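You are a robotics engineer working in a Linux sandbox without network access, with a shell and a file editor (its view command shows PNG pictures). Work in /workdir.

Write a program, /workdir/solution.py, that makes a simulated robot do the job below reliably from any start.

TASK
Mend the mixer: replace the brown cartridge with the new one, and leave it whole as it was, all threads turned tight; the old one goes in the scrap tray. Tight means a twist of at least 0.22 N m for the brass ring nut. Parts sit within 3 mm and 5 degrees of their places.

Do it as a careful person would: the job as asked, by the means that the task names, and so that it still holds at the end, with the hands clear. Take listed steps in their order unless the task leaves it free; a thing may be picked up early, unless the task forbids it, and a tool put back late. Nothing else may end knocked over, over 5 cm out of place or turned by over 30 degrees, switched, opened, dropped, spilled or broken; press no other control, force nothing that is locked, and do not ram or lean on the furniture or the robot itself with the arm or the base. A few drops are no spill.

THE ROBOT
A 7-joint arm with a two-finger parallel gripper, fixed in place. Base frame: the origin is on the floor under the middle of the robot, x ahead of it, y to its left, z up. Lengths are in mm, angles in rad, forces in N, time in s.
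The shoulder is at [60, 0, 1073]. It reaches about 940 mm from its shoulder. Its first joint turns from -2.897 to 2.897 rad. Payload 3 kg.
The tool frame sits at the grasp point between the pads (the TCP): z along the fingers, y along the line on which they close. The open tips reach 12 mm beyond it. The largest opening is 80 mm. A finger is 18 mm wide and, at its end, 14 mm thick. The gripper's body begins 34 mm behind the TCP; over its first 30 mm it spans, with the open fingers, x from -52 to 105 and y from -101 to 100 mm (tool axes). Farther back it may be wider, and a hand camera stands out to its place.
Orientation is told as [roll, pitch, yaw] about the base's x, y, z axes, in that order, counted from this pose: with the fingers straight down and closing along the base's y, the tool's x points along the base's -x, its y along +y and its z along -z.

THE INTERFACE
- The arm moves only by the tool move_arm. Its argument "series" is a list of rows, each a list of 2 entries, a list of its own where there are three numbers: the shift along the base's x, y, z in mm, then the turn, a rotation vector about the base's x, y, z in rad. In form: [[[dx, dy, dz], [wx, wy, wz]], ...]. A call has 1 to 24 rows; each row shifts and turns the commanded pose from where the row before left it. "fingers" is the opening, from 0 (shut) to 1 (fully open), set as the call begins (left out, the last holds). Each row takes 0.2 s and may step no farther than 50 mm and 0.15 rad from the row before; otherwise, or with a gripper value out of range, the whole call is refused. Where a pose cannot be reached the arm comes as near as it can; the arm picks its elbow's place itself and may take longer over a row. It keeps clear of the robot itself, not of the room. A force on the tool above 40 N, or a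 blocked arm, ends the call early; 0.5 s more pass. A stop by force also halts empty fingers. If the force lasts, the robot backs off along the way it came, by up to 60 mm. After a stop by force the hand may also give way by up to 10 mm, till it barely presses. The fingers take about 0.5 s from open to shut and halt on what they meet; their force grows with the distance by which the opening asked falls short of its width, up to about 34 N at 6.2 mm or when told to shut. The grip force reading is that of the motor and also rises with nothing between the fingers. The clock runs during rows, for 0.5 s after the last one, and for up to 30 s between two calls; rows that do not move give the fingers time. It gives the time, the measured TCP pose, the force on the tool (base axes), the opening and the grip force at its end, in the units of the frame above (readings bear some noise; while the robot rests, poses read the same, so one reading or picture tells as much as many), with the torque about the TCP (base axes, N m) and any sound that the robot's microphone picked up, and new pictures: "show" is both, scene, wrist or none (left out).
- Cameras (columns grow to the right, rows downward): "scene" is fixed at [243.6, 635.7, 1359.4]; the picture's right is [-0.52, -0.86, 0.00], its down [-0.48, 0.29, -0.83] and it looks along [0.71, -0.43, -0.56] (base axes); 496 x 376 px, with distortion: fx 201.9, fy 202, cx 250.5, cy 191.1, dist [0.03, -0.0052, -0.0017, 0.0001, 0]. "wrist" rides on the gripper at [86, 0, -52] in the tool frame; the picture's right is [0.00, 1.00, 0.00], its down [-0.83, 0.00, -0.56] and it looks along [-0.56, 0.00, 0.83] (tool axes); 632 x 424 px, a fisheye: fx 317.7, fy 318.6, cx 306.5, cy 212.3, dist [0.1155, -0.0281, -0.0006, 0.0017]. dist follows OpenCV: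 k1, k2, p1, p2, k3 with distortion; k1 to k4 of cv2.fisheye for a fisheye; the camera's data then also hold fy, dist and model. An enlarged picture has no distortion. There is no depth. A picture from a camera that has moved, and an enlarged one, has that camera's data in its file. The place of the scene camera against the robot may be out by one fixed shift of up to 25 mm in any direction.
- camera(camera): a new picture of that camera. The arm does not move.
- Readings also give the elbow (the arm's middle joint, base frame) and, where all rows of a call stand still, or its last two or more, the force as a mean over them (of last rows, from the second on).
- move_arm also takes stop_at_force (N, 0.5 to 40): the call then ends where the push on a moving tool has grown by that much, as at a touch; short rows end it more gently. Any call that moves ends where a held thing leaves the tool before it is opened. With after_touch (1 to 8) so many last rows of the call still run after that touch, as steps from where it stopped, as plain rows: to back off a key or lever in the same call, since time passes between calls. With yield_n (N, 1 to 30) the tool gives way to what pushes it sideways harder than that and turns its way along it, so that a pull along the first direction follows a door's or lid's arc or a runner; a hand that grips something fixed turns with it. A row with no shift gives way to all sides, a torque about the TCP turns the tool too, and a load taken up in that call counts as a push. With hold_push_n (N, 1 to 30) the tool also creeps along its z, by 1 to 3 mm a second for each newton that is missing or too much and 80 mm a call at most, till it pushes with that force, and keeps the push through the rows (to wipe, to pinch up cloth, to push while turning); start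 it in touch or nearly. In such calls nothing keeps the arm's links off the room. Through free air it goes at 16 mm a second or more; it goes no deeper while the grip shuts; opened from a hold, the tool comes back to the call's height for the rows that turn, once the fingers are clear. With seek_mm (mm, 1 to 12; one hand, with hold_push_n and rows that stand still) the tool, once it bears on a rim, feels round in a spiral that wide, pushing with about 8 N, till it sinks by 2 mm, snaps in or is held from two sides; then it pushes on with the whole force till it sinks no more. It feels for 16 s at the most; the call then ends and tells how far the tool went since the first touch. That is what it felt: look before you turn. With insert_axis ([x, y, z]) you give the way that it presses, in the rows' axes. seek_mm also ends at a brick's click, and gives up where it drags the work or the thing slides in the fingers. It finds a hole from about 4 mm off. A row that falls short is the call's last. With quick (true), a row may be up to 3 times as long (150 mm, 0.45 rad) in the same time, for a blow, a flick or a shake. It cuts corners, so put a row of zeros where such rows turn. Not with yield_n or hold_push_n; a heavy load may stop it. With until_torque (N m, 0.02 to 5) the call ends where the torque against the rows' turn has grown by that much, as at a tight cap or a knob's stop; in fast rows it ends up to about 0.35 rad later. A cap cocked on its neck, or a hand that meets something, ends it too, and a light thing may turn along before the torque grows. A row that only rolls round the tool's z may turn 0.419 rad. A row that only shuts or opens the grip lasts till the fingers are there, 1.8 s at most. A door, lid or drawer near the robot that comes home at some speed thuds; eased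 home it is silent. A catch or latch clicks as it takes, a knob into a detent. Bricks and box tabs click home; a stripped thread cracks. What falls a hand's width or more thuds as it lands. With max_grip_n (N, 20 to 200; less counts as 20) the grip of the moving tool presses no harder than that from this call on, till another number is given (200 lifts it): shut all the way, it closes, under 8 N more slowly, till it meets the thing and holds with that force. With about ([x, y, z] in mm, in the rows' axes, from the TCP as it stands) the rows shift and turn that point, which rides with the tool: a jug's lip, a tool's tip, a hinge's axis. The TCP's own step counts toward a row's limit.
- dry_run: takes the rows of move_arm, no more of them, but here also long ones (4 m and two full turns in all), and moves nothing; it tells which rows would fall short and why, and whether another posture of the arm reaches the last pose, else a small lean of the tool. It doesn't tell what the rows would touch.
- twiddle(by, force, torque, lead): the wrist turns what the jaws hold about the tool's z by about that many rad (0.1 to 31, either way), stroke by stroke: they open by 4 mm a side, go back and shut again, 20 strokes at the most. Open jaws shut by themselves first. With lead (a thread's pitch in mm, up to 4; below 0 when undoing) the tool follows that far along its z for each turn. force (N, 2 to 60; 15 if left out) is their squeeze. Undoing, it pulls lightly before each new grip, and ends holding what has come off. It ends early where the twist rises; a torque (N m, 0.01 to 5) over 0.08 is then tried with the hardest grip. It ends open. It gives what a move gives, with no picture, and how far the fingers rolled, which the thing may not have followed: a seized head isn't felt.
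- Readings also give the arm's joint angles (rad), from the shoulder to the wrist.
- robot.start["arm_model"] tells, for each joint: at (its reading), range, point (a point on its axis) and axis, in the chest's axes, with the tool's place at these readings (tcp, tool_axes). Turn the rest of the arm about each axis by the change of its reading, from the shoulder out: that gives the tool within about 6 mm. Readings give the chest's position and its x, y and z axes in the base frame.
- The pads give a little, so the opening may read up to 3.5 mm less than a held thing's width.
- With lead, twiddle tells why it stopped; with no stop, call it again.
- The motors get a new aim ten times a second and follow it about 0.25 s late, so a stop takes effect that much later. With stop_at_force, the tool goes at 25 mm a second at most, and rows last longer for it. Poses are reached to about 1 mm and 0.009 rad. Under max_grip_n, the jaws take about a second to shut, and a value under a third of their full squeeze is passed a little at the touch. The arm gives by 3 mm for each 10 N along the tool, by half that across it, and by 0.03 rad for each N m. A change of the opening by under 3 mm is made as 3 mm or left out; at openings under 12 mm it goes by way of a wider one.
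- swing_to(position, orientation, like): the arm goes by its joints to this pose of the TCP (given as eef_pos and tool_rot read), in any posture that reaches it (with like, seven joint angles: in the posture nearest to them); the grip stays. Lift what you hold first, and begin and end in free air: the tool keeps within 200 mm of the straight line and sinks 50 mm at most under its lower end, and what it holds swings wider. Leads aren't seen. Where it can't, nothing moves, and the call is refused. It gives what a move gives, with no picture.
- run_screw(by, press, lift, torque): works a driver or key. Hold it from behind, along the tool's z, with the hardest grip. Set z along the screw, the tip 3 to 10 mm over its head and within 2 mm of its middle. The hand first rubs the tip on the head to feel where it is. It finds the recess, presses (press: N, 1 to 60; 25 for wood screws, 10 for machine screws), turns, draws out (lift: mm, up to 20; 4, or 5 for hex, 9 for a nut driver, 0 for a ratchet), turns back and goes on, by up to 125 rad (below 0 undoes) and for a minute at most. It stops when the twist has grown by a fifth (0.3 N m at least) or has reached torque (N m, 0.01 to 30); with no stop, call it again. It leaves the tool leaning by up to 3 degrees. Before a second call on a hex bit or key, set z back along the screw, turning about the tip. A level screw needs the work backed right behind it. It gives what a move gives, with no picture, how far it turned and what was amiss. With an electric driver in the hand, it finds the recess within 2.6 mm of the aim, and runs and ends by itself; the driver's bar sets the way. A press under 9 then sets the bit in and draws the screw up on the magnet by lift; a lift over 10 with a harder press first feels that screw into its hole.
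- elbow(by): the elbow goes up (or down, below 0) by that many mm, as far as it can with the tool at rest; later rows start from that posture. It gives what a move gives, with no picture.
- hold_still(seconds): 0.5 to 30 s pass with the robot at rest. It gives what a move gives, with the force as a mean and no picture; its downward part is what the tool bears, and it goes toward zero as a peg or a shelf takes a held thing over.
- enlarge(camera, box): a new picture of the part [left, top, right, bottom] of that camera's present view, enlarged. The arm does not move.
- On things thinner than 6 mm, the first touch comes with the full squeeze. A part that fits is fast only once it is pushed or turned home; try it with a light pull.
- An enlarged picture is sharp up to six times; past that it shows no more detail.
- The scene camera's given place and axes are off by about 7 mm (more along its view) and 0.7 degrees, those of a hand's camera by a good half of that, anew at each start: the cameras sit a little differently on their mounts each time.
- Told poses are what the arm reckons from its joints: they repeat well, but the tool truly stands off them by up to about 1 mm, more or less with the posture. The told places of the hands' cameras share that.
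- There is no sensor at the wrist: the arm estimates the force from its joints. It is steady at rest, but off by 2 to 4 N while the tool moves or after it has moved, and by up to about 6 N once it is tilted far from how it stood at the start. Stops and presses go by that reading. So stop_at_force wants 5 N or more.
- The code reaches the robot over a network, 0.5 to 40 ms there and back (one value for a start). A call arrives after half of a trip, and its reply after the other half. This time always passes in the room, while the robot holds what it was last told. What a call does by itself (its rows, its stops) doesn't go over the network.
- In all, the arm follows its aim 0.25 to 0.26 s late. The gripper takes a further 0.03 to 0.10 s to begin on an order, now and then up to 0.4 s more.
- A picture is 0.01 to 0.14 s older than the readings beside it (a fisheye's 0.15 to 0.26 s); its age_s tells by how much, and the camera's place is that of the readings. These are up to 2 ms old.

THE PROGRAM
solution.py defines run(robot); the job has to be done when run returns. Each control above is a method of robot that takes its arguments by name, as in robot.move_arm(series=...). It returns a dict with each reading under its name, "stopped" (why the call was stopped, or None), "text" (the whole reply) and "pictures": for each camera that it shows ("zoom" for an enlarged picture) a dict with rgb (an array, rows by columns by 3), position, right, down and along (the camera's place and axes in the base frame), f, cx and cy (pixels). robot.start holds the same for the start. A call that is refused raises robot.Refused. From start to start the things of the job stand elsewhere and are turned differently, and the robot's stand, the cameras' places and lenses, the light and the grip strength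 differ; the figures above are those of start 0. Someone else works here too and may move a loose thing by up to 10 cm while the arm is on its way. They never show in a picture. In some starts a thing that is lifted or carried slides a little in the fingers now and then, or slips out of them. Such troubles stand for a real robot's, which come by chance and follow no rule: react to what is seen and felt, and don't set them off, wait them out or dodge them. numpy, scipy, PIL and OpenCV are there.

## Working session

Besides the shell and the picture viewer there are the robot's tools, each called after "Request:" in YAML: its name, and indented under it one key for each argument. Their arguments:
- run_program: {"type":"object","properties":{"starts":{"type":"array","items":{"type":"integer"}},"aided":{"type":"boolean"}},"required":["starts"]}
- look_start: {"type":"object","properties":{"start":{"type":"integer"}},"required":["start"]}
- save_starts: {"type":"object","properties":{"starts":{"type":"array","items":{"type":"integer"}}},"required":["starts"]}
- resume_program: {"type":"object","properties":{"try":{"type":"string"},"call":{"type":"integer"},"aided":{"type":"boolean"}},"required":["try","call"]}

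Start 0 reads:
time: 0.0
eef_pos: [455.7, -85.3, 1102.4]
tool_rot: [0.0, 0.001, -0.004]
force: [0.0, 0.0, 0.0]
torque: [0.0, -0.01, 0.01]
opening: 79.9
gripper_force: 0.0
joint angles: [-0.175, -0.461, -0.035, 2.457, -0.017, 1.148, -0.195]
elbow: [-6.1, 8.8, 1393.1]
chest position: [-0.1, -0.0, 1072.9]
chest axes: [[1.0, 0.0004, 0.0], [-0.0004, 1.0, 0.0], [0.0, 0.0, 1.0]]
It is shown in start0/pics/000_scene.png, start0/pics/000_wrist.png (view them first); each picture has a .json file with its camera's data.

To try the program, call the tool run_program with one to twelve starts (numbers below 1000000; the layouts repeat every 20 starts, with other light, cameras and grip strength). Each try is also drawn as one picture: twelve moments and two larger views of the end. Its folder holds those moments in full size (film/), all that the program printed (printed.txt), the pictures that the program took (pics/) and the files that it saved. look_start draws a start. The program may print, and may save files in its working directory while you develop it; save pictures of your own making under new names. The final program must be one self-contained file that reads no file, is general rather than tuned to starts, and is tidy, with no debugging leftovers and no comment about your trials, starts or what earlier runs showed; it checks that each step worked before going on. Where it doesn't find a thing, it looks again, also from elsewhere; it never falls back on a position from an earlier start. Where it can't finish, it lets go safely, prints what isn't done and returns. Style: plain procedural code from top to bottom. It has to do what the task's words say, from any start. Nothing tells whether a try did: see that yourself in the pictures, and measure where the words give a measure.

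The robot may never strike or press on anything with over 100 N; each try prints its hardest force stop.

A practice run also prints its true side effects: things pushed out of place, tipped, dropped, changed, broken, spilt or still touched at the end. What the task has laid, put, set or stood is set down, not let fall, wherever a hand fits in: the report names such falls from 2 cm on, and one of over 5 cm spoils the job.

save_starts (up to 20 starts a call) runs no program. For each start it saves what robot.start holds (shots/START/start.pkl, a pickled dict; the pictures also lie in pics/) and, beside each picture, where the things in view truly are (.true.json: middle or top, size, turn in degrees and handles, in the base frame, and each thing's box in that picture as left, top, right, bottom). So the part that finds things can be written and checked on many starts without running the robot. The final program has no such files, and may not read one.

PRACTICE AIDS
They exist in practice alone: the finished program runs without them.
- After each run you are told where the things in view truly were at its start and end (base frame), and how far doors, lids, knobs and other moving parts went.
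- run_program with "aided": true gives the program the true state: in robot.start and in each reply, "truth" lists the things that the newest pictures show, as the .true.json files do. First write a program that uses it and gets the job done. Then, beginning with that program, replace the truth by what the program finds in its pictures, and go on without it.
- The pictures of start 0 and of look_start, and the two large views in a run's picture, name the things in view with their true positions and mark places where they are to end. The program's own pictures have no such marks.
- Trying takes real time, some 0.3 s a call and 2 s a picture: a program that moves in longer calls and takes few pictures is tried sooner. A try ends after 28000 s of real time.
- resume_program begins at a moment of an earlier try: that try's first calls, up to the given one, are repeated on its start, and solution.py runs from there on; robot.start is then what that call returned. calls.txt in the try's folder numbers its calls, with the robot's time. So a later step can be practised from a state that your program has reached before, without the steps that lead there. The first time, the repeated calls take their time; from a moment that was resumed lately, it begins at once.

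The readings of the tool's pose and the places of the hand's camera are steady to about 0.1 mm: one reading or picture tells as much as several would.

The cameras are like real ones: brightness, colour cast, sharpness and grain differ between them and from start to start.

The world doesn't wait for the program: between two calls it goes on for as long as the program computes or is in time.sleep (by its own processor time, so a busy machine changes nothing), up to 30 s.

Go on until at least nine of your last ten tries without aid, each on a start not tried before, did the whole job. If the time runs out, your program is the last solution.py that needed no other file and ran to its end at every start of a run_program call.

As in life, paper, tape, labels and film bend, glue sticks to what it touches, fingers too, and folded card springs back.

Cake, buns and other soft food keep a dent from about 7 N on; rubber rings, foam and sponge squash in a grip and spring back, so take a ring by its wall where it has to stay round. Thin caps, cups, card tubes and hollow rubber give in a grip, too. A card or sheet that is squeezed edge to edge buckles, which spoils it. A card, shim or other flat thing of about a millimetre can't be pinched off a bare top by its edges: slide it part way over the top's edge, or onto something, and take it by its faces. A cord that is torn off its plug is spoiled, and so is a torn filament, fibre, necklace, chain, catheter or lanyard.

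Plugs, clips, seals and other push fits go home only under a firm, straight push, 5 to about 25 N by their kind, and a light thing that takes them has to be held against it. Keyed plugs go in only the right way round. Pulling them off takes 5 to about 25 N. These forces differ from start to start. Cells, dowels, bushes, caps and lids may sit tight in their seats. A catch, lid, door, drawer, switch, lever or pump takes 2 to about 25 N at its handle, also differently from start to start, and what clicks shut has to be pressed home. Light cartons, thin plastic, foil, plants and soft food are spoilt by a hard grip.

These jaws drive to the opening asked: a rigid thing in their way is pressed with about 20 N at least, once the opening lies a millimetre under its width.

```bash
cd /workdir; ls -laR . | head -50; cat start0/pics/*.json; nproc; python3 -V; python3 -c "import cv2, scipy, numpy; print(cv2.__version__, scipy.__version__, numpy.__version__)"
```

```text
.:
total 16
drwxr-xr-x  4 agent agent 4096 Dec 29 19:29 .
drwxr-xr-x 22 root  root  4096 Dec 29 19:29 ..
drwxr-xr-x  2 agent agent 4096 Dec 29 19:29 pics
drwxr-xr-x  3 agent agent 4096 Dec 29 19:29 start0

./pics:
total 8
drwxr-xr-x 2 agent agent 4096 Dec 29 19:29 .
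drwxr-xr-x 4 agent agent 4096 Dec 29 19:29 ..

./start0:
total 12
drwxr-xr-x 3 agent agent 4096 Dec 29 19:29 .
drwxr-xr-x 4 agent agent 4096 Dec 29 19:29 ..
drwxr-xr-x 2 agent agent 4096 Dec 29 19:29 pics

./start0/pics:
total 616
drwxr-xr-x 2 agent agent   4096 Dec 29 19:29 .
drwxr-xr-x 3 agent agent   4096 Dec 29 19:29 ..
-rw-r--r-- 1 agent agent    272 Jan  1  1970 000_scene.json
-rw-r--r-- 1 agent agent 275788 Jan  1  1970 000_scene.png
-rw-r--r-- 1 agent agent    271 Jan  1  1970 000_wrist.json
-rw-r--r-- 1 agent agent 332696 Jan  1  1970 000_wrist.png
{"position": [243.6, 635.7, 1359.4], "right": [-0.5164, -0.8564, 0.0], "down": [-0.476, 0.287, -0.8313], "along": [0.7119, -0.4292, -0.5558], "f": 201.9, "cx": 250.5, "cy": 191.1, "fy": 202.0, "dist": [0.03, -0.0052, -0.0017, 0.0001, 0], "model": "radial", "age_s": 0.061}{"position": [369.2, -85.0, 1155.1], "right": [0.0034, 1.0, 0.0002], "down": [0.8282, -0.0029, 0.5603], "along": [0.5603, -0.0018, -0.8283], "f": 317.7, "cx": 306.5, "cy": 212.3, "fy": 318.6, "dist": [0.1155, -0.0281, -0.0006, 0.0017], "model": "fisheye", "age_s": 0.219}2
Python 3.13.15
4.12.0 1.16.1 2.3.5
```

View /workdir/start0/pics/000_scene.png

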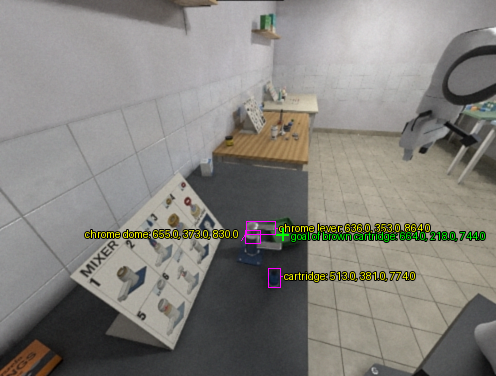

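View /workdir/start0/pics/000_wrist.png

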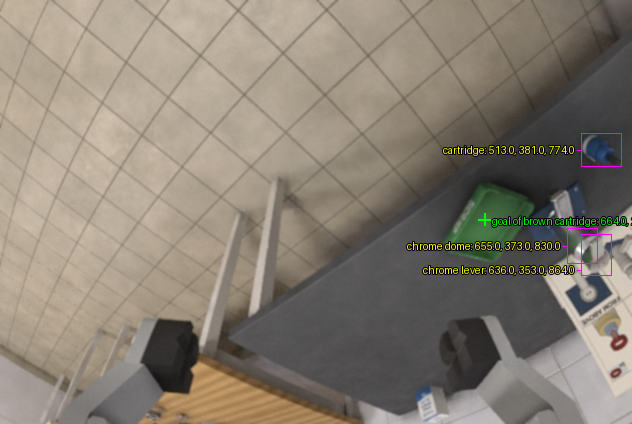

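Request:
save_starts:
  starts: [0,1,2,3,4,5,6,7,8,9,10,11,12,13,14,15,16,17,18,19]

```text
shots/0: start.pkl, pics/000_scene.true.json, pics/000_wrist.true.json
shots/1: start.pkl, pics/000_scene.true.json, pics/000_wrist.true.json
shots/2: start.pkl, pics/000_scene.true.json, pics/000_wrist.true.json
shots/3: start.pkl, pics/000_scene.true.json, pics/000_wrist.true.json
shots/4: start.pkl, pics/000_scene.true.json, pics/000_wrist.true.json
shots/5: start.pkl, pics/000_scene.true.json, pics/000_wrist.true.json
shots/6: start.pkl, pics/000_scene.true.json, pics/000_wrist.true.json
shots/7: start.pkl, pics/000_scene.true.json, pics/000_wrist.true.json
shots/8: start.pkl, pics/000_scene.true.json, pics/000_wrist.true.json
shots/9: start.pkl, pics/000_scene.true.json, pics/000_wrist.true.json
shots/10: start.pkl, pics/000_scene.true.json, pics/000_wrist.true.json
shots/11: start.pkl, pics/000_scene.true.json, pics/000_wrist.true.json
shots/12: start.pkl, pics/000_scene.true.json, pics/000_wrist.true.json
shots/13: start.pkl, pics/000_scene.true.json, pics/000_wrist.true.json
shots/14: start.pkl, pics/000_scene.true.json, pics/000_wrist.true.json
shots/15: start.pkl, pics/000_scene.true.json, pics/000_wrist.true.json
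shots/16: start.pkl, pics/000_scene.true.json, pics/000_wrist.true.json
shots/17: start.pkl, pics/000_scene.true.json, pics/000_wrist.true.json
shots/18: start.pkl, pics/000_scene.true.json, pics/000_wrist.true.json
shots/19: start.pkl, pics/000_scene.true.json, pics/000_wrist.true.json
```

Request:
look_start:
  start: 1

```text
time: 0.0
eef_pos: [412.1, 117.1, 1080.0]
tool_rot: [0.0, 0.0, 0.002]
force: [0.0, 0.0, 0.0]
torque: [0.0, -0.02, 0.0]
opening: 80.0
gripper_force: 0.1
joint angles: [0.3, -0.559, 0.019, 2.592, 0.01, 1.108, 0.311]
elbow: [-32.7, -27.1, 1384.9]
chest position: [0.0, 0.1, 1072.9]
chest axes: [[1.0, 0.0, 0.0], [0.0, 1.0, 0.0], [0.0, 0.0, 1.0]]
pictures: runs/002_start1/pics/000_scene.png, runs/002_start1/pics/000_wrist.png
```

```bash
cd /workdir; cat shots/0/pics/*.true.json; echo; python3 -c "
import pickle
s=pickle.load(open('shots/0/start.pkl','rb'))
for k,v in s.items():
    if k=='pictures':
        for c,p in v.items(): print(c,{a:(b if a!='rgb' else b.shape) for a,b in p.items()})
    else: print(k,':',v)
"; ls -R shots/0 runs
```

```text
{"time_s": 0.0, "things": [{"name": "cartridge", "centre": [513.0, 381.0, 774.0], "size": [35.0, 38.0, 68.0], "yaw": -85.0, "tilt": 0, "foot_top_z": [740.0, 808.0], "box": [268, 268, 280, 287]}, {"name": "chrome dome", "centre": [655.0, 373.0, 830.0], "size": [52.0, 52.0, 31.0], "yaw": -45.0, "tilt": 0, "foot_top_z": [814.0, 845.0], "box": [245, 230, 260, 243]}, {"name": "chrome lever", "centre": [636.0, 353.0, 864.0], "size": [42.0, 98.0, 31.0], "yaw": -45.0, "tilt": 0, "foot_top_z": [848.0, 879.0], "box": [246, 221, 275, 234]}, {"name": "scrap tray", "top": [664.0, 218.0, 744.0], "size": [124.0, 104.0], "yaw": -16.0}]}{"time_s": 0.0, "things": [{"name": "cartridge", "centre": [513.0, 381.0, 774.0], "size":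 [35.0, 38.0, 68.0], "yaw": -85.0, "tilt": 0, "foot_top_z": [740.0, 808.0], "box": [581, 133, 621, 166]}, {"name": "chrome dome", "centre": [655.0, 373.0, 830.0], "size": [52.0, 52.0, 31.0], "yaw": -45.0, "tilt": 0, "foot_top_z": [814.0, 845.0], "box": [567, 228, 597, 263]}, {"name": "chrome lever", "centre": [636.0, 353.0, 864.0], "size": [42.0, 98.0, 31.0], "yaw": -45.0, "tilt": 0, "foot_top_z": [848.0, 879.0], "box": [581, 234, 611, 275]}, {"name": "scrap tray", "top": [664.0, 218.0, 744.0], "size": [124.0, 104.0], "yaw": -16.0}]}
stopped : None
text : time: 0.0
eef_pos: [455.7, -85.3, 1102.4]
tool_rot: [0.0, 0.001, -0.004]
force: [0.0, 0.0, 0.0]
torque: [0.0, -0.01, 0.01]
opening: 79.9
gripper_force: 0.0
joint angles: [-0.175, -0.461, -0.035, 2.457, -0.017, 1.148, -0.195]
elbow: [-6.1, 8.8, 1393.1]
chest position: [-0.1, -0.0, 1072.9]
chest axes: [[1.0, 0.0004, 0.0], [-0.0004, 1.0, 0.0], [0.0, 0.0, 1.0]]
time : 0.0
eef_pos : [455.7, -85.3, 1102.4]
tool_rot : [0.0, 0.001, -0.004]
force : [0.0, 0.0, 0.0]
torque : [0.0, -0.01, 0.01]
opening : 79.9
gripper_force : 0.0
joint angles : [-0.175, -0.461, -0.035, 2.457, -0.017, 1.148, -0.195]
elbow : [-6.1, 8.8, 1393.1]
chest position : [-0.1, -0.0, 1072.9]
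chest axes : [[1.0, 0.0004, 0.0], [-0.0004, 1.0, 0.0], [0.0, 0.0, 1.0]]
scene {'position': array([ 243.6,  635.7, 1359.4]), 'right': array([-0.5164, -0.8564,  0.    ]), 'down': array([-0.476 ,  0.287 , -0.8313]), 'along': array([ 0.7119, -0.4292, -0.5558]), 'f': 201.9, 'cx': 250.5, 'cy': 191.1, 'fy': 202.0, 'dist': array([ 0.03  , -0.0052, -0.0017,  0.0001,  0.    ]), 'model': 'radial', 'age_s': 0.061, 'rgb': (376, 496, 3)}
wrist {'position': array([ 369.2,  -85. , 1155.1]), 'right': array([3.4e-03, 1.0e+00, 2.0e-04]), 'down': array([ 0.8282, -0.0029,  0.5603]), 'along': array([ 0.5603, -0.0018, -0.8283]), 'f': 317.7, 'cx': 306.5, 'cy': 212.3, 'fy': 318.6, 'dist': array([ 0.1155, -0.0281, -0.0006,  0.0017]), 'model': 'fisheye', 'age_s': 0.219, 'rgb': (424, 632, 3)}
arm_model : {'at': [-0.17383, -0.46129, -0.03526, 2.4569, -0.01728, 1.14755, -0.19513], 'range': [[-2.86234, 2.86234], [-1.72788, 1.72788], [-2.86234, 2.86234], [0.10472, 3.03687], [-2.86234, 2.86234], [-0.57596, 3.12414], [-3.64774, 2.07694]], 'point': [[60.0, 0.0, 0.0], [60.0, 0.0, 0.0], [-78.5, 24.3, 283.0], [-6.3, 8.7, 319.7], [369.7, -68.3, 236.5], [369.7, -68.3, 236.5], [455.8, -85.6, 129.3]], 'axis': [[0.0, 0.0, 1.0], [0.1729, 0.9849, 0.0], [-0.4384, 0.0769, 0.8955], [0.2039, 0.9789, 0.0157], [0.8932, -0.1794, -0.4124], [0.1969, 0.9804, -0.0001], [-0.0018, 0.0003, -1.0]], 'slides': [False, False, False, False, False, False, False], 'tcp': [455.6, -85.6, 29.3], 'tool_axes': [[-1.0, 0.0031, 0.0018], [0.0031, 1.0, 0.0003], [-0.0018, 0.0003, -1.0]]}
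runs:
002_start1

runs/002_start1:
pics

runs/002_start1/pics:
000_scene.json
000_scene.png
000_wrist.json
000_wrist.png

shots/0:
pics
start.pkl

shots/0/pics:
000_scene.json
000_scene.png
000_scene.true.json
000_wrist.json
000_wrist.png
000_wrist.true.json
```

View /workdir/runs/002_start1/pics/000_scene.png

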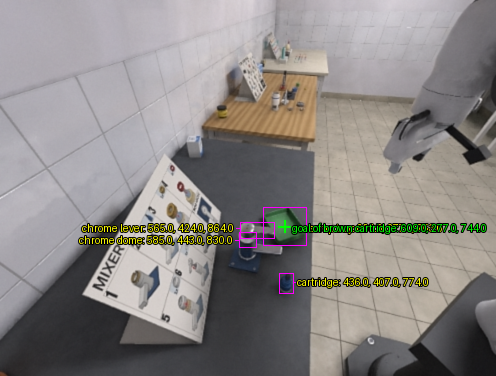

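View /workdir/runs/002_start1/pics/000_wrist.png

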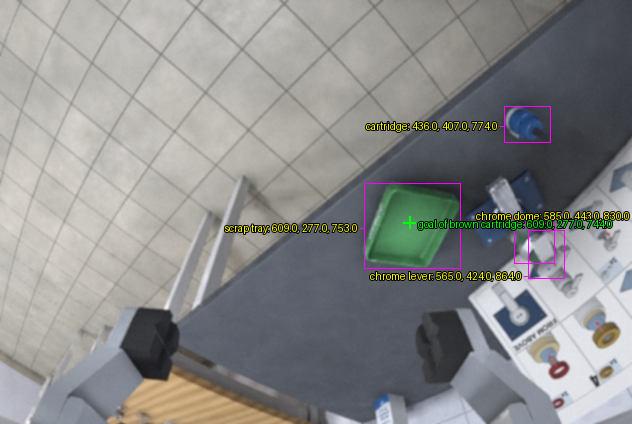

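```bash
cd /workdir; python3 -c "
import pickle,json
import numpy as np
from PIL import Image
ims=[];ims2=[]
for i in range(20):
    s=pickle.load(open(f'shots/{i}/start.pkl','rb'))
    th={}
    for c in ['scene','wrist']:
        for t in json.load(open(f'shots/{i}/pics/000_{c}.true.json'))['things']:
            th[t['name']]=t
    print(i,s['eef_pos'],s['tool_rot'],s['chest position'],s['pictures']['scene']['position'],s['pictures']['scene']['rgb'].shape,s['pictures']['wrist']['rgb'].shape, s['pictures']['wrist']['f'])
    for n,t in th.items(): print('    ',n,t.get('centre',t.get('top')),t['size'],t['yaw'],t.get('foot_top_z'))
    ims.append(s['pictures']['scene']['rgb']);ims2.append(s['pictures']['wrist']['rgb'])
def mont(ims,n,w,h):
    M=Image.new('RGB',(w*n,h*((len(ims)+n-1)//n)))
    for k,a in enumerate(ims): M.paste(Image.fromarray(a).resize((w,h)),(w*(k%n),h*(k//n)))
    return M
mont(ims,4,496,376).save('pics/scenes.png');mont(ims2,4,474,318).save('pics/wrists.png')
"
```

```text
0 [455.7, -85.3, 1102.4] [0.0, 0.001, -0.004] [-0.1, -0.0, 1072.9] [ 243.6  635.7 1359.4] (376, 496, 3) (424, 632, 3) 317.7
     cartridge [513.0, 381.0, 774.0] [35.0, 38.0, 68.0] -85.0 [740.0, 808.0]
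     chrome dome [655.0, 373.0, 830.0] [52.0, 52.0, 31.0] -45.0 [814.0, 845.0]
     chrome lever [636.0, 353.0, 864.0] [42.0, 98.0, 31.0] -45.0 [848.0, 879.0]
     scrap tray [664.0, 218.0, 744.0] [124.0, 104.0] -16.0 None
1 [412.1, 117.1, 1080.0] [0.0, 0.0, 0.002] [0.0, 0.1, 1072.9] [ 241.1  636.7 1356. ] (376, 496, 3) (424, 632, 3) 317.7
     cartridge [436.0, 407.0, 774.0] [35.0, 38.0, 68.0] -101.0 [740.0, 808.0]
     chrome dome [585.0, 443.0, 830.0] [52.0, 52.0, 31.0] -45.0 [814.0, 845.0]
     chrome lever [565.0, 424.0, 864.0] [42.0, 98.0, 31.0] -45.0 [848.0, 879.0]
     scrap tray [609.0, 277.0, 753.0] [130.0, 110.0, 26.0] -11.0 [740.0, 766.0]
2 [426.0, 34.2, 1157.8] [0.0, 0.0, 0.0] [-0.1, 0.2, 1073.0] [ 214.8  624.3 1357.6] (376, 496, 3) (424, 632, 3) 317.7
     cartridge [326.0, 290.0, 774.0] [35.0, 38.0, 68.0] 60.0 [740.0, 808.0]
     chrome dome [479.0, 267.0, 830.0] [52.0, 52.0, 31.0] -45.0 [814.0, 845.0]
     chrome lever [459.0, 247.0, 864.0] [42.0, 98.0, 31.0] -45.0 [848.0, 879.0]
     scrap tray [503.0, 85.0, 753.0] [130.0, 110.0, 26.0] -53.0 [740.0, 766.0]
3 [431.9, -35.2, 1145.6] [0.0, -0.002, 0.0] [0.1, -0.1, 1073.0] [ 231.4  625.5 1358.7] (376, 496, 3) (424, 632, 3) 317.7
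     cartridge [379.0, 354.0, 774.0] [35.0, 38.0, 68.0] 153.0 [740.0, 808.0]
     chrome dome [549.0, 338.0, 830.0] [52.0, 52.0, 31.0] -45.0 [814.0, 845.0]
     chrome lever [530.0, 318.0, 864.0] [42.0, 98.0, 31.0] -45.0 [848.0, 879.0]
     scrap tray [701.0, 146.0, 744.0] [124.0, 104.0] -63.0 None
4 [99.7, 374.4, 1137.2] [0.002, 0.0, 0.002] [0.0, -0.1, 1073.0] [  60.8  629.4 1354.2] (376, 496, 3) (424, 632, 3) 317.7
     cartridge [355.0, 514.0, 774.0] [35.0, 38.0, 68.0] 137.0 [740.0, 808.0]
     chrome dome [549.0, 408.0, 830.0] [52.0, 52.0, 31.0] -45.0 [814.0, 845.0]
     chrome lever [530.0, 388.0, 864.0] [42.0, 98.0, 31.0] -45.0 [848.0, 879.0]
     scrap tray [592.0, 220.0, 744.0] [124.0, 104.0] -59.0 None
5 [361.0, 324.3, 1073.4] [0.0, 0.0, 0.0] [0.1, -0.2, 1072.9] [ 232.3  638.9 1349.1] (376, 496, 3) (424, 632, 3) 317.7
     cartridge [470.0, 498.0, 774.0] [35.0, 38.0, 68.0] -85.0 [740.0, 808.0]
     chrome dome [620.0, 408.0, 830.0] [52.0, 52.0, 31.0] -45.0 [814.0, 845.0]
     chrome lever [600.0, 388.0, 864.0] [42.0, 98.0, 31.0] -45.0 [848.0, 879.0]
     scrap tray [755.0, 310.0, 744.0] [124.0, 104.0] -75.0 None
6 [113.1, 431.9, 1080.4] [-0.002, 0.0, 0.0] [-0.0, -0.1, 1073.0] [ 409.5 -471.7 1363.5] (376, 496, 3) (424, 632, 3) 317.7
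     cartridge [437.0, 560.0, 774.0] [35.0, 38.0, 68.0] 28.0 [740.0, 808.0]
     chrome dome [549.0, 408.0, 830.0] [52.0, 52.0, 31.0] -45.0 [814.0, 845.0]
     chrome lever [530.0, 388.0, 864.0] [42.0, 98.0, 31.0] -45.0 [848.0, 879.0]
     scrap tray [619.0, 257.0, 744.0] [124.0, 104.0] -24.0 None
7 [160.8, 349.0, 1126.1] [0.0, 0.0, 0.0] [0.2, 0.0, 1073.0] [ 225.   620.6 1363.2] (376, 496, 3) (424, 632, 3) 317.7
     cartridge [511.0, 275.0, 774.0] [35.0, 38.0, 68.0] 14.0 [740.0, 808.0]
     chrome dome [655.0, 302.0, 830.0] [52.0, 52.0, 31.0] -45.0 [814.0, 845.0]
     chrome lever [636.0, 282.0, 864.0] [42.0, 98.0, 31.0] -45.0 [848.0, 879.0]
     scrap tray [684.0, 165.0, 744.0] [124.0, 104.0] -80.0 None
8 [291.8, 477.5, 1126.6] [0.0, 0.0, -0.002] [-0.2, 0.1, 1073.2] [ 400.1  627.7 1353.3] (376, 496, 3) (424, 632, 3) 317.7
     cartridge [522.0, 394.0, 774.0] [35.0, 38.0, 68.0] 125.0 [740.0, 808.0]
     chrome dome [655.0, 373.0, 830.0] [52.0, 52.0, 31.0] -45.0 [814.0, 845.0]
     chrome lever [636.0, 353.0, 864.0] [42.0, 98.0, 31.0] -45.0 [848.0, 879.0]
     scrap tray [749.0, 248.0, 744.0] [124.0, 104.0] -58.0 None
9 [378.4, -56.4, 1125.0] [0.0, 0.0, 0.0] [0.1, -0.0, 1073.0] [ 232.4  626.6 1357.9] (376, 496, 3) (424, 632, 3) 317.7
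     cartridge [498.0, 403.0, 774.0] [35.0, 38.0, 68.0] -18.0 [740.0, 808.0]
     chrome dome [691.0, 267.0, 830.0] [52.0, 52.0, 31.0] -45.0 [814.0, 845.0]
     chrome lever [671.0, 247.0, 864.0] [42.0, 98.0, 31.0] -45.0 [848.0, 879.0]
     scrap tray [793.0, 9.0, 744.0] [124.0, 104.0] -41.0 None
10 [394.4, -48.3, 1136.7] [0.0, 0.0, 0.0] [-0.1, -0.1, 1073.0] [ 215.4 -632.7 1509.9] (376, 496, 3) (424, 632, 3) 317.7
     cartridge [472.0, 125.0, 774.0] [35.0, 38.0, 68.0] -96.0 [740.0, 808.0]
     chrome dome [627.0, -150.0, 830.0] [52.0, 52.0, 31.0] -90.0 [814.0, 845.0]
     chrome lever [599.0, -150.0, 864.0] [42.0, 98.0, 31.0] -90.0 [848.0, 879.0]
     scrap tray [611.0, -376.0, 744.0] [124.0, 104.0] -85.0 None
11 [357.9, 202.0, 1155.4] [0.002, -0.002, 0.0] [-0.1, 0.0, 1073.0] [  76.8  638.7 1361.8] (376, 496, 3) (424, 632, 3) 317.7
     cartridge [291.0, 324.0, 774.0] [35.0, 38.0, 68.0] -35.0 [740.0, 808.0]
     chrome dome [479.0, 337.0, 830.0] [52.0, 52.0, 31.0] -45.0 [814.0, 845.0]
     chrome lever [459.0, 318.0, 864.0] [42.0, 98.0, 31.0] -45.0 [848.0, 879.0]
     scrap tray [558.0, 179.0, 744.0] [124.0, 104.0] -51.0 None
12 [266.0, -452.6, 1079.2] [0.002, 0.0, -0.002] [-0.0, 0.1, 1073.1] [ 396.9 -632.8 1349.6] (376, 496, 3) (424, 632, 3) 317.7
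     cartridge [633.0, -64.0, 774.0] [35.0, 38.0, 68.0] -168.0 [740.0, 808.0]
     chrome dome [677.0, -300.0, 830.0] [52.0, 52.0, 31.0] -90.0 [814.0, 845.0]
     chrome lever [649.0, -300.0, 864.0] [42.0, 98.0, 31.0] -90.0 [848.0, 879.0]
     scrap tray [729.0, -514.0, 744.0] [124.0, 104.0] -110.0 None
13 [490.5, 50.7, 1111.6] [0.0, 0.0, 0.0] [-0.2, -0.1, 1073.0] [ 237.3  631.5 1356.4] (376, 496, 3) (424, 632, 3) 317.7
     cartridge [428.0, 503.0, 774.0] [35.0, 38.0, 68.0] -136.0 [740.0, 808.0]
     chrome dome [549.0, 267.0, 830.0] [52.0, 52.0, 31.0] -45.0 [814.0, 845.0]
     chrome lever [530.0, 247.0, 864.0] [42.0, 98.0, 31.0] -45.0 [848.0, 879.0]
     scrap tray [638.0, 95.0, 753.0] [130.0, 110.0, 26.0] -74.0 [740.0, 766.0]
14 [373.0, 175.0, 1107.5] [-0.002, 0.002, -0.002] [0.0, -0.0, 1073.0] [  68.8  477.4 1362.4] (376, 496, 3) (424, 632, 3) 317.7
     cartridge [469.0, 107.0, 774.0] [35.0, 38.0, 68.0] 127.0 [740.0, 808.0]
     chrome dome [514.0, 231.0, 830.0] [52.0, 52.0, 31.0] -45.0 [814.0, 845.0]
     chrome lever [494.0, 211.0, 864.0] [42.0, 98.0, 31.0] -45.0 [848.0, 879.0]
     scrap tray [649.0, 123.0, 744.0] [124.0, 104.0] -43.0 None
15 [404.4, 96.5, 1084.2] [0.0, 0.0, -0.002] [0.1, 0.0, 1073.0] [ 210.9 -618.4 1372.9] (376, 496, 3) (424, 632, 3) 317.7
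     cartridge [348.0, 468.0, 774.0] [35.0, 38.0, 68.0] 98.0 [740.0, 808.0]
     chrome dome [300.0, 577.0, 830.0] [52.0, 52.0, 31.0] 0.0 [814.0, 845.0]
     chrome lever [300.0, 549.0, 864.0] [42.0, 98.0, 31.0] 0.0 [848.0, 879.0]
     scrap tray [476.0, 584.0, 744.0] [124.0, 104.0] -9.0 None
16 [372.9, 201.4, 1156.9] [0.0, -0.002, 0.0] [0.1, 0.1, 1073.2] [  76.2  635.  1364. ] (376, 496, 3) (424, 632, 3) 317.7
     cartridge [564.0, 455.0, 774.0] [35.0, 38.0, 68.0] 92.0 [740.0, 808.0]
     chrome dome [691.0, 337.0, 830.0] [52.0, 52.0, 31.0] -45.0 [814.0, 845.0]
     chrome lever [671.0, 318.0, 864.0] [42.0, 98.0, 31.0] -45.0 [848.0, 879.0]
     scrap tray [801.0, 202.0, 744.0] [124.0, 104.0] -35.0 None
17 [390.7, 149.4, 1157.3] [-0.002, 0.0, 0.0] [0.1, -0.1, 1073.2] [  76.5  634.2 1365.6] (376, 496, 3) (424, 632, 3) 317.7
     cartridge [578.0, 429.0, 774.0] [35.0, 38.0, 68.0] -22.0 [740.0, 808.0]
     chrome dome [655.0, 302.0, 830.0] [52.0, 52.0, 31.0] -45.0 [814.0, 845.0]
     chrome lever [636.0, 282.0, 864.0] [42.0, 98.0, 31.0] -45.0 [848.0, 879.0]
     scrap tray [804.0, 159.0, 744.0] [124.0, 104.0] -58.0 None
18 [274.0, 400.6, 1125.4] [-0.002, 0.0, 0.002] [0.1, -0.0, 1073.0] [ 403.9  628.3 1353.1] (376, 496, 3) (424, 632, 3) 317.7
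     cartridge [455.0, 462.0, 774.0] [35.0, 38.0, 68.0] -179.0 [740.0, 808.0]
     chrome dome [585.0, 373.0, 830.0] [52.0, 52.0, 31.0] -45.0 [814.0, 845.0]
     chrome lever [565.0, 353.0, 864.0] [42.0, 98.0, 31.0] -45.0 [848.0, 879.0]
     scrap tray [749.0, 235.0, 744.0] [124.0, 104.0] -62.0 None
19 [420.7, -102.0, 1160.7] [0.0, 0.0, 0.003] [0.1, 0.1, 1072.9] [ 219.5  622.8 1358.9] (376, 496, 3) (424, 632, 3) 317.7
     cartridge [387.0, 262.0, 774.0] [35.0, 38.0, 68.0] 140.0 [740.0, 808.0]
     chrome dome [514.0, 231.0, 830.0] [52.0, 52.0, 31.0] -45.0 [814.0, 845.0]
     chrome lever [494.0, 212.0, 864.0] [42.0, 98.0, 31.0] -45.0 [848.0, 879.0]
     scrap tray [691.0, 144.0, 744.0] [124.0, 104.0] -51.0 None
```

View /workdir/pics/scenes.png

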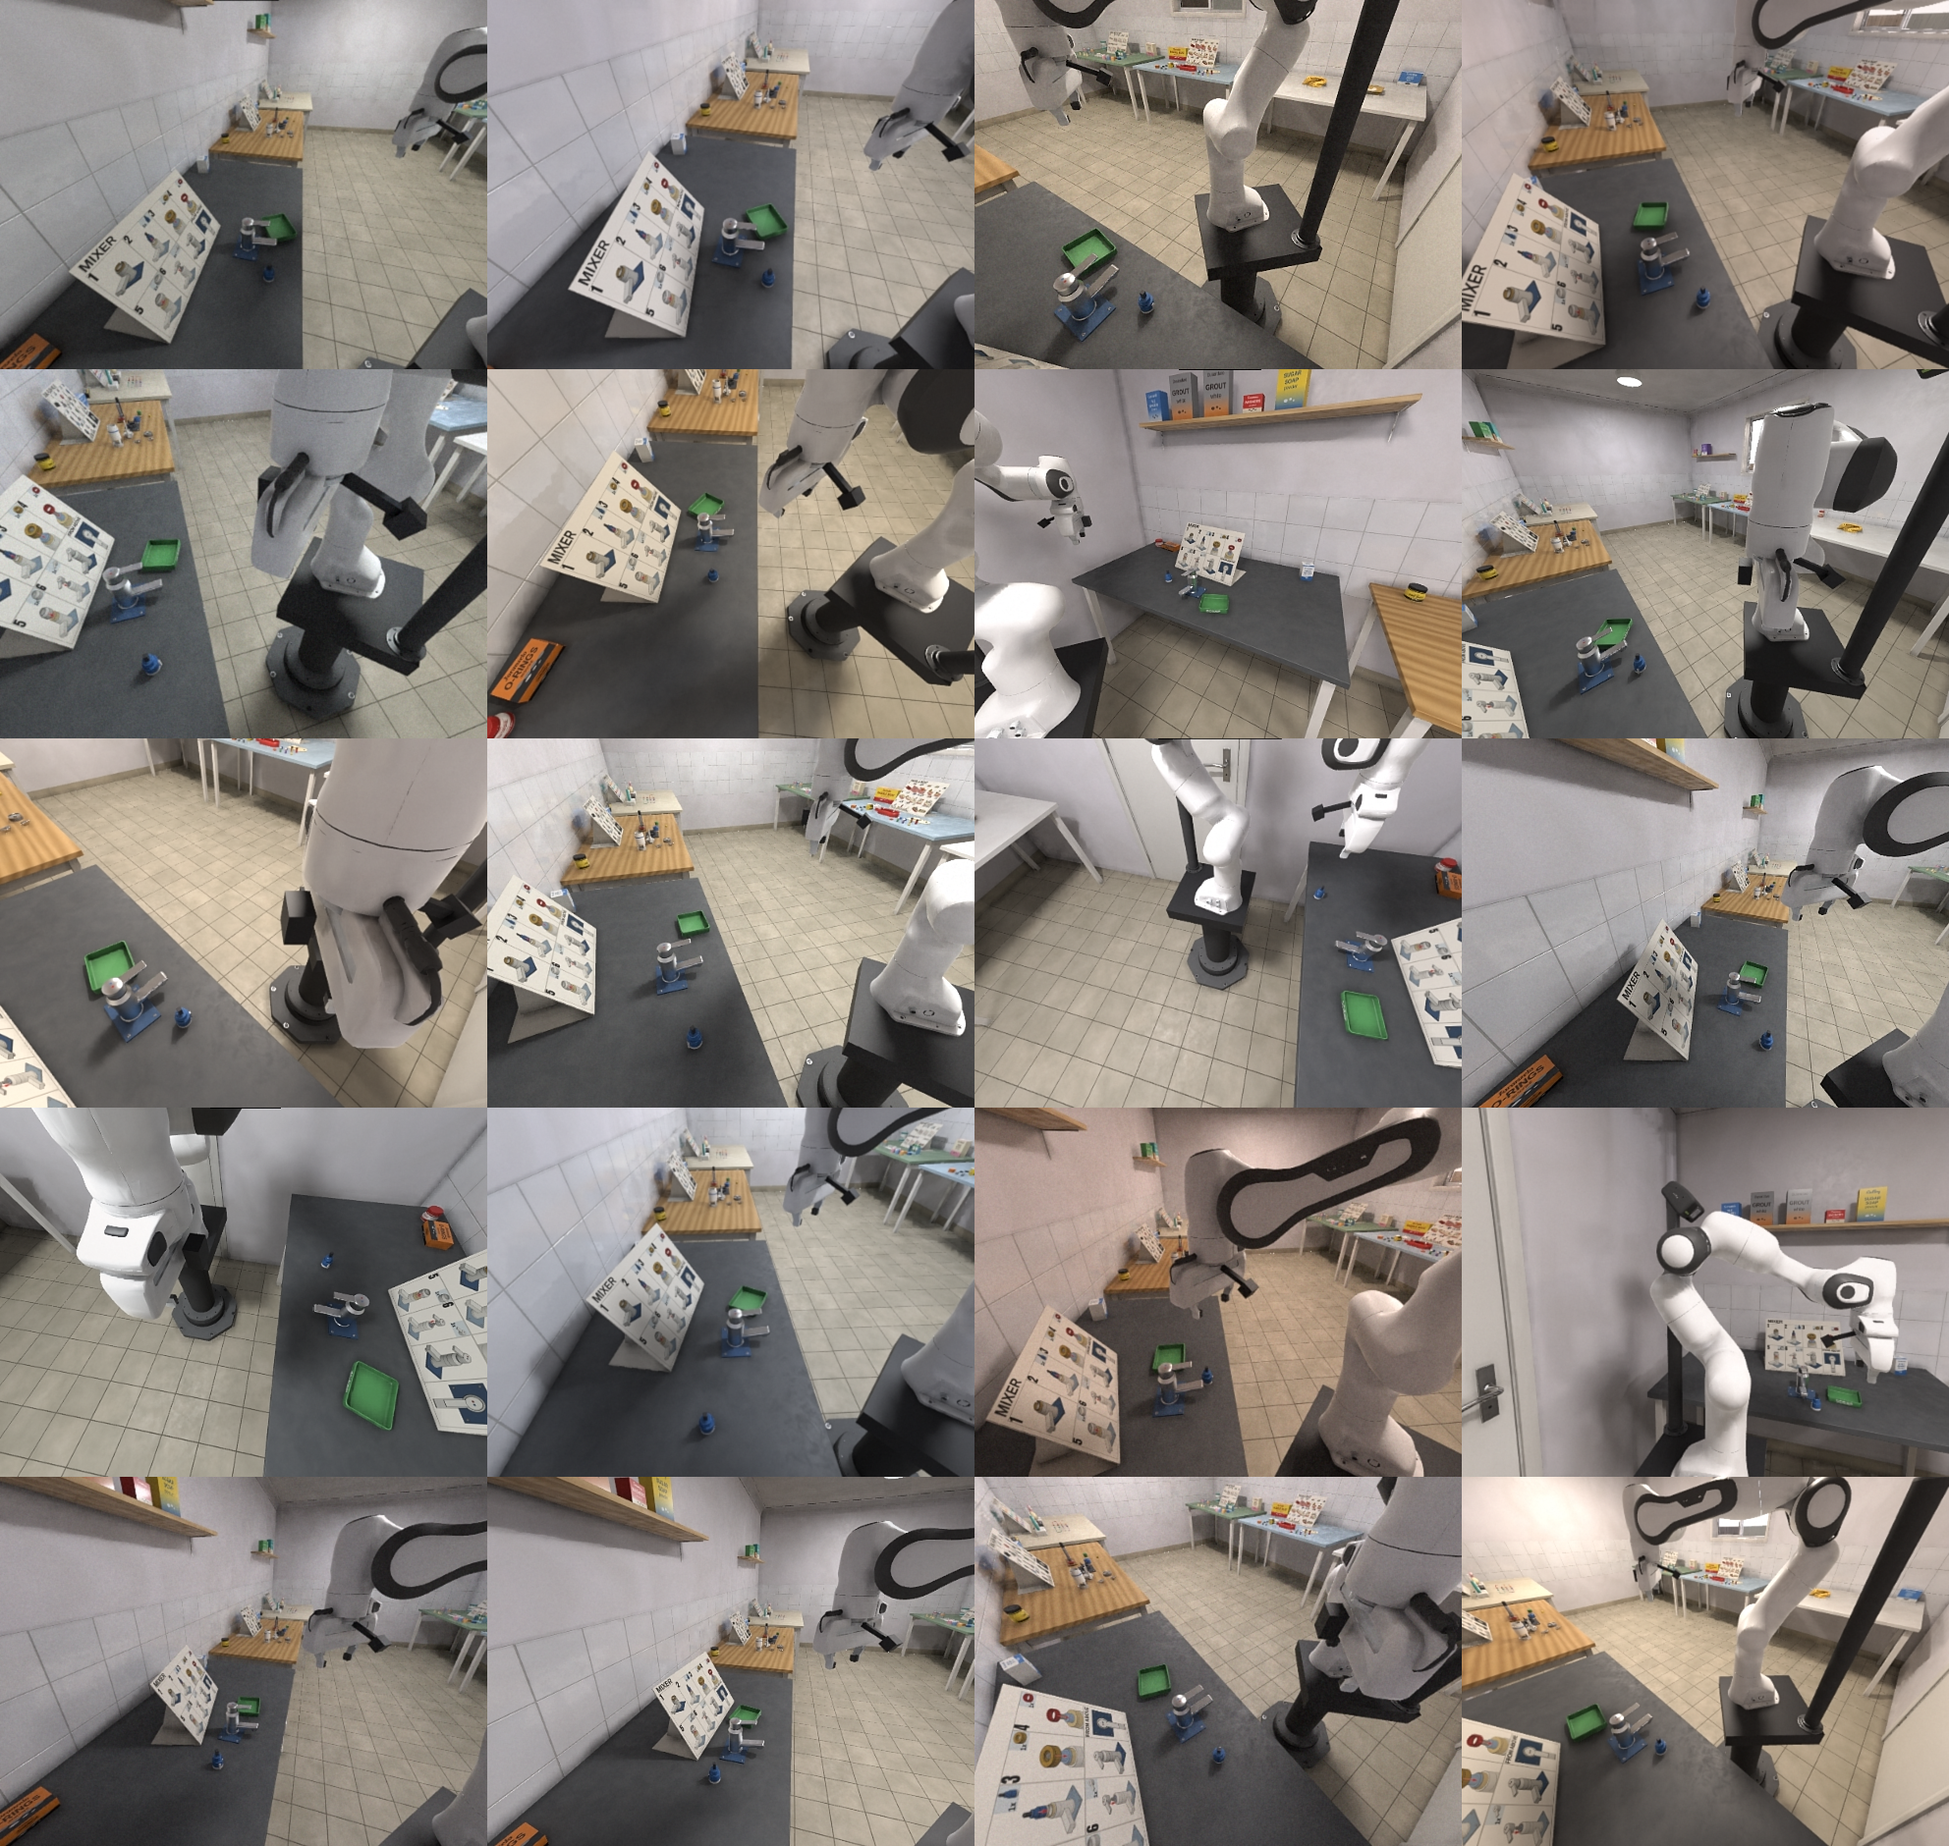

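View /workdir/pics/wrists.png

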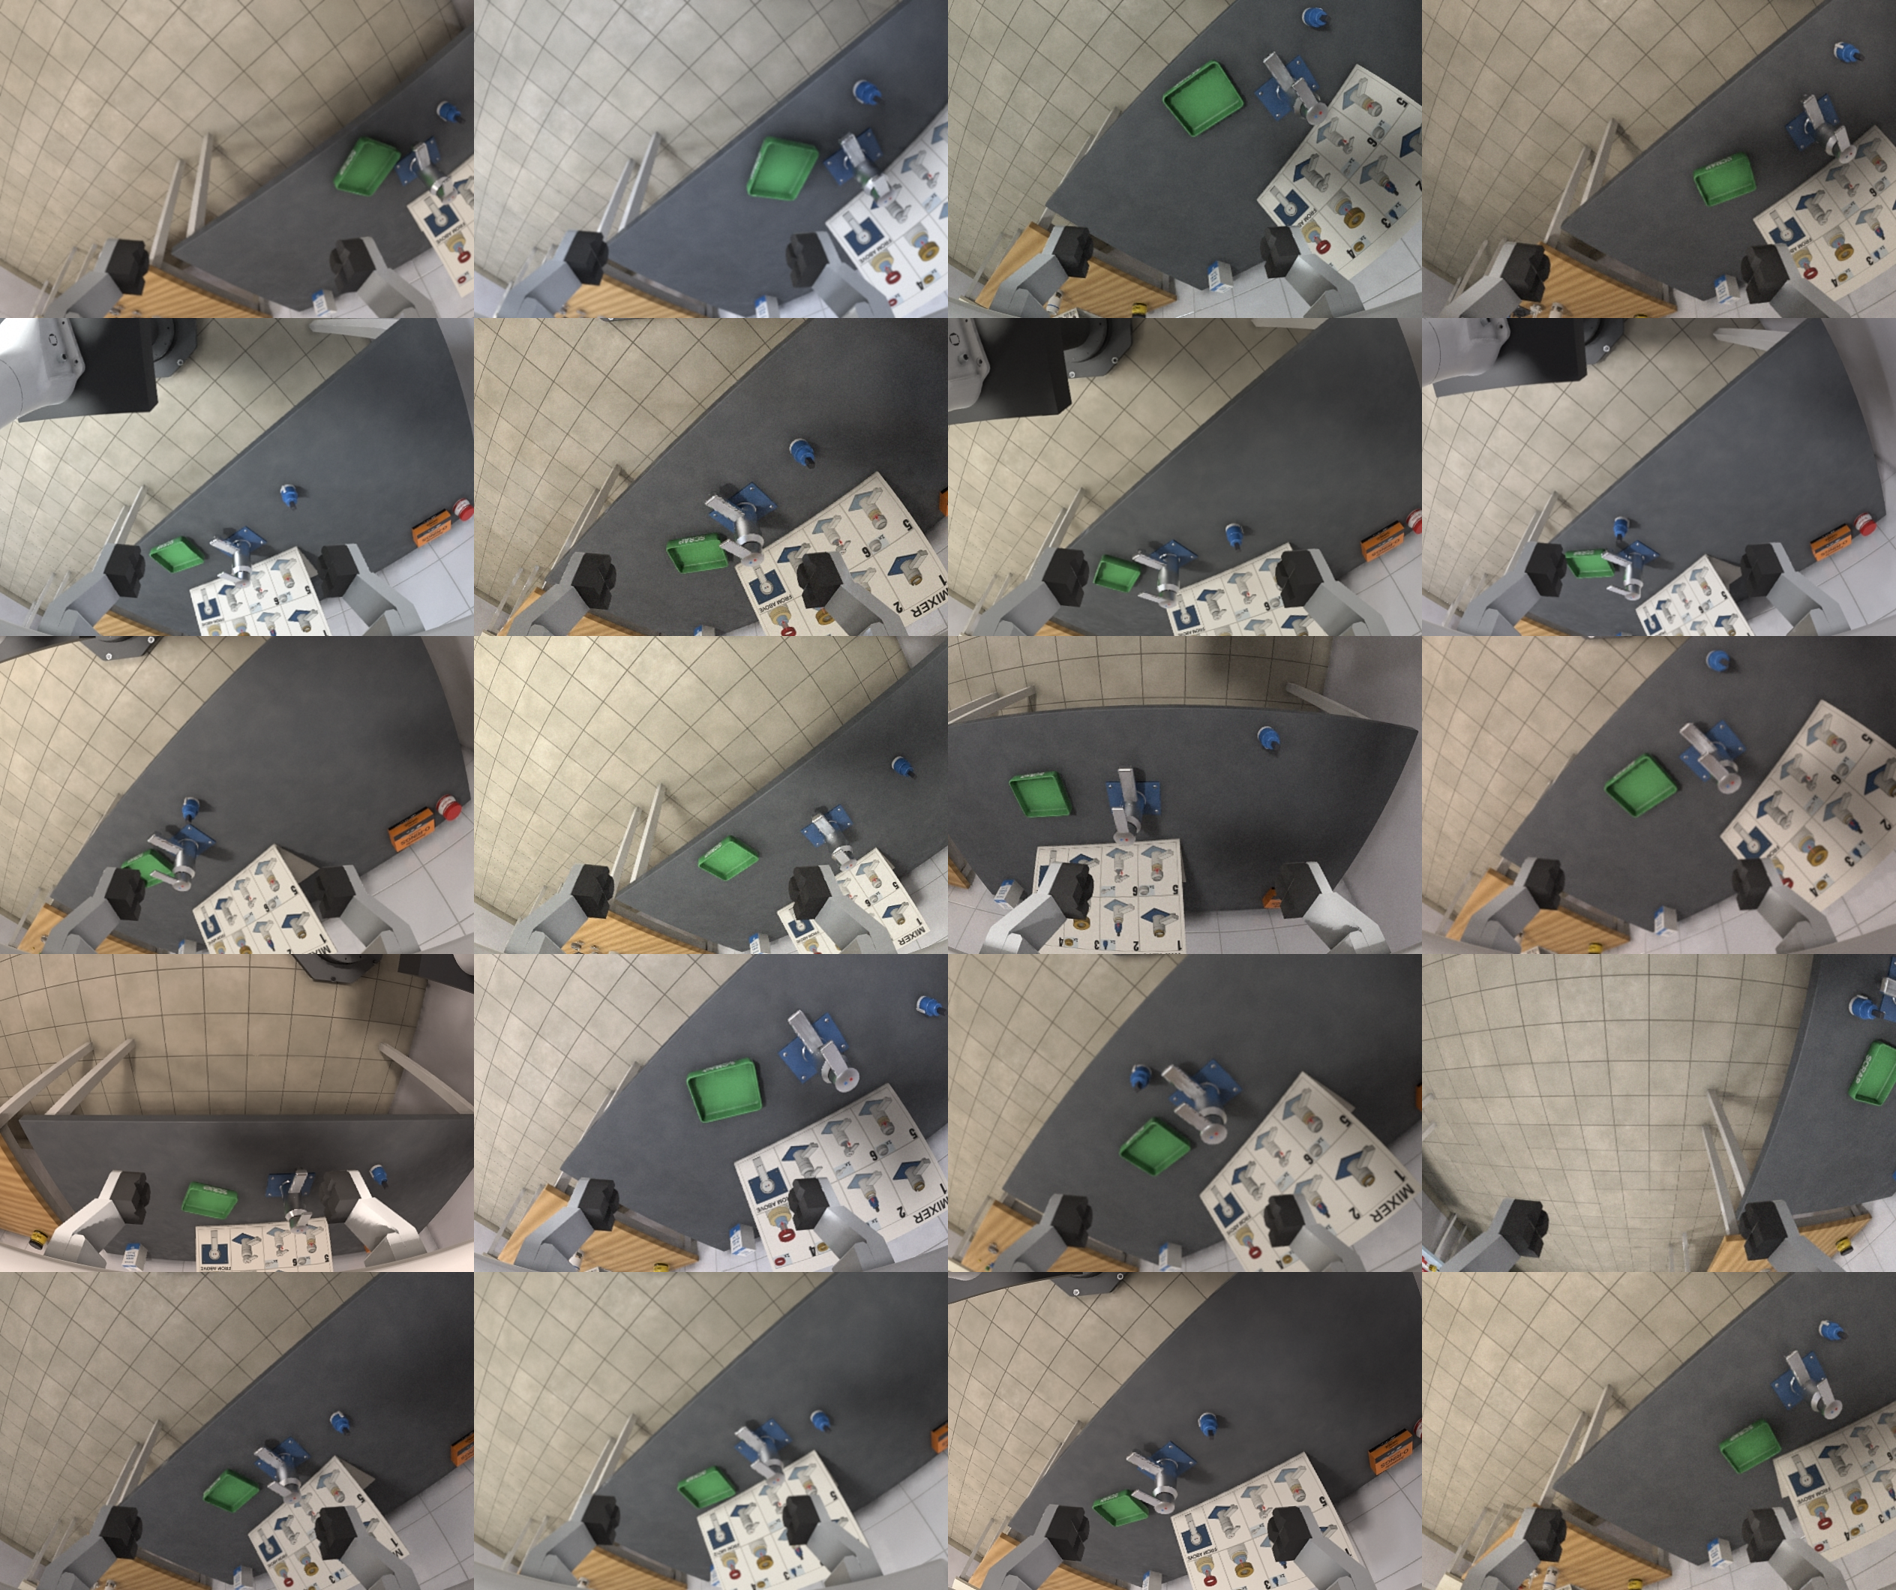

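```bash
mkdir -p /workdir/dev; cd /workdir; cat > dev/base.py <<'EOF'
import numpy as np, cv2, pickle
from scipy.spatial.transform import Rotation as Rot
R0=np.diag([-1.,1,-1])
S={}
def keep(r):
    if 'eef_pos' in r: S['r']=r
    return r
def pos(): return np.array(S['r']['eef_pos'],float)
def rot(): return Rot.from_euler('xyz',S['r']['tool_rot']).as_matrix()@R0
def down(yaw,pitch=0.): return Rot.from_euler('xyz',[0,pitch,yaw]).as_matrix()@R0
def brief(tag,r):
    print(tag,'t',r['time'],'p',r['eef_pos'],'rot',r['tool_rot'],'F',r['force'],'T',r['torque'],'o',r['opening'],r['gripper_force'],'stop',r['stopped'],'q7',r['joint angles'][-1])
    extra=[l for l in r['text'].split('\n') if l.split(':')[0] not in('time','eef_pos','tool_rot','force','torque','opening','gripper_force','joint angles','elbow','chest position','chest axes')]
    if extra: print('     ',extra)
def goto(robot,p,R=None,step=45,**kw):
    d=np.array(p,float)-pos()
    w=np.zeros(3) if R is None else Rot.from_matrix(R@rot().T).as_rotvec()
    n=int(max(1,np.ceil(np.linalg.norm(d)/step),np.ceil(np.linalg.norm(w)/.14)))
    rows=[[list(d/n),list(w/n)]]*n
    while rows:
        k={a:b for a,b in kw.items() if a!='show' or len(rows)<=24}
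        r=keep(robot.move_arm(series=rows[:24],**k)); rows=rows[24:]
        if r['stopped']: break
    return r
def mv(robot,rows,tag='',**kw):
    r=keep(robot.move_arm(series=[[list(map(float,a)),list(map(float,b))] for a,b in rows],**kw)); brief(tag,r); return r
Z=[0,0,0]
def truth(r):
    t=r.get('truth'); 
    if isinstance(t,dict): t=t.get('things',t)
    return {x['name']:x for x in t}
EOF
cat dev/base.py > solution.py; cat >> solution.py <<'EOF'
def run(robot):
    keep(robot.start); print(robot.start['truth'])
    print([a for a in dir(robot)])
    r=goto(robot,[700,-150,1080],down(0,-0.3),show='wrist'); brief('a',r); print(r['truth'])
    r=robot.enlarge(camera='wrist',box=[100,0,520,300]); print(r['text'],{k:v for k,v in r['pictures']['zoom'].items() if k!='rgb'},r['pictures']['zoom']['rgb'].shape)
    r=goto(robot,[627,-150,950],down(0),show='wrist'); brief('b',r)
    r=robot.enlarge(camera='wrist',box=[200,50,420,270])
    r=goto(robot,[500,-150,1000],down(0),show='wrist'); brief('b',r)
    r=goto(robot,[472,125,900],down(0),show='wrist'); brief('c',r)
    r=robot.enlarge(camera='wrist',box=[220,60,400,240])
    r=goto(robot,[472,125,840],down(0),show='wrist'); brief('c',r)
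    r=goto(robot,[472,125,1000],down(0)); brief('c',r)
    r=goto(robot,[627,-100,1000],down(-1.57)); brief('c',r)
    r=goto(robot,[627,-100,880],down(-1.57,-0.4),show='wrist'); brief('c',r)
    r=goto(robot,[627,-100,1000],down(-1.57)); brief('c',r)
EOF
```

```text
(no output)
```

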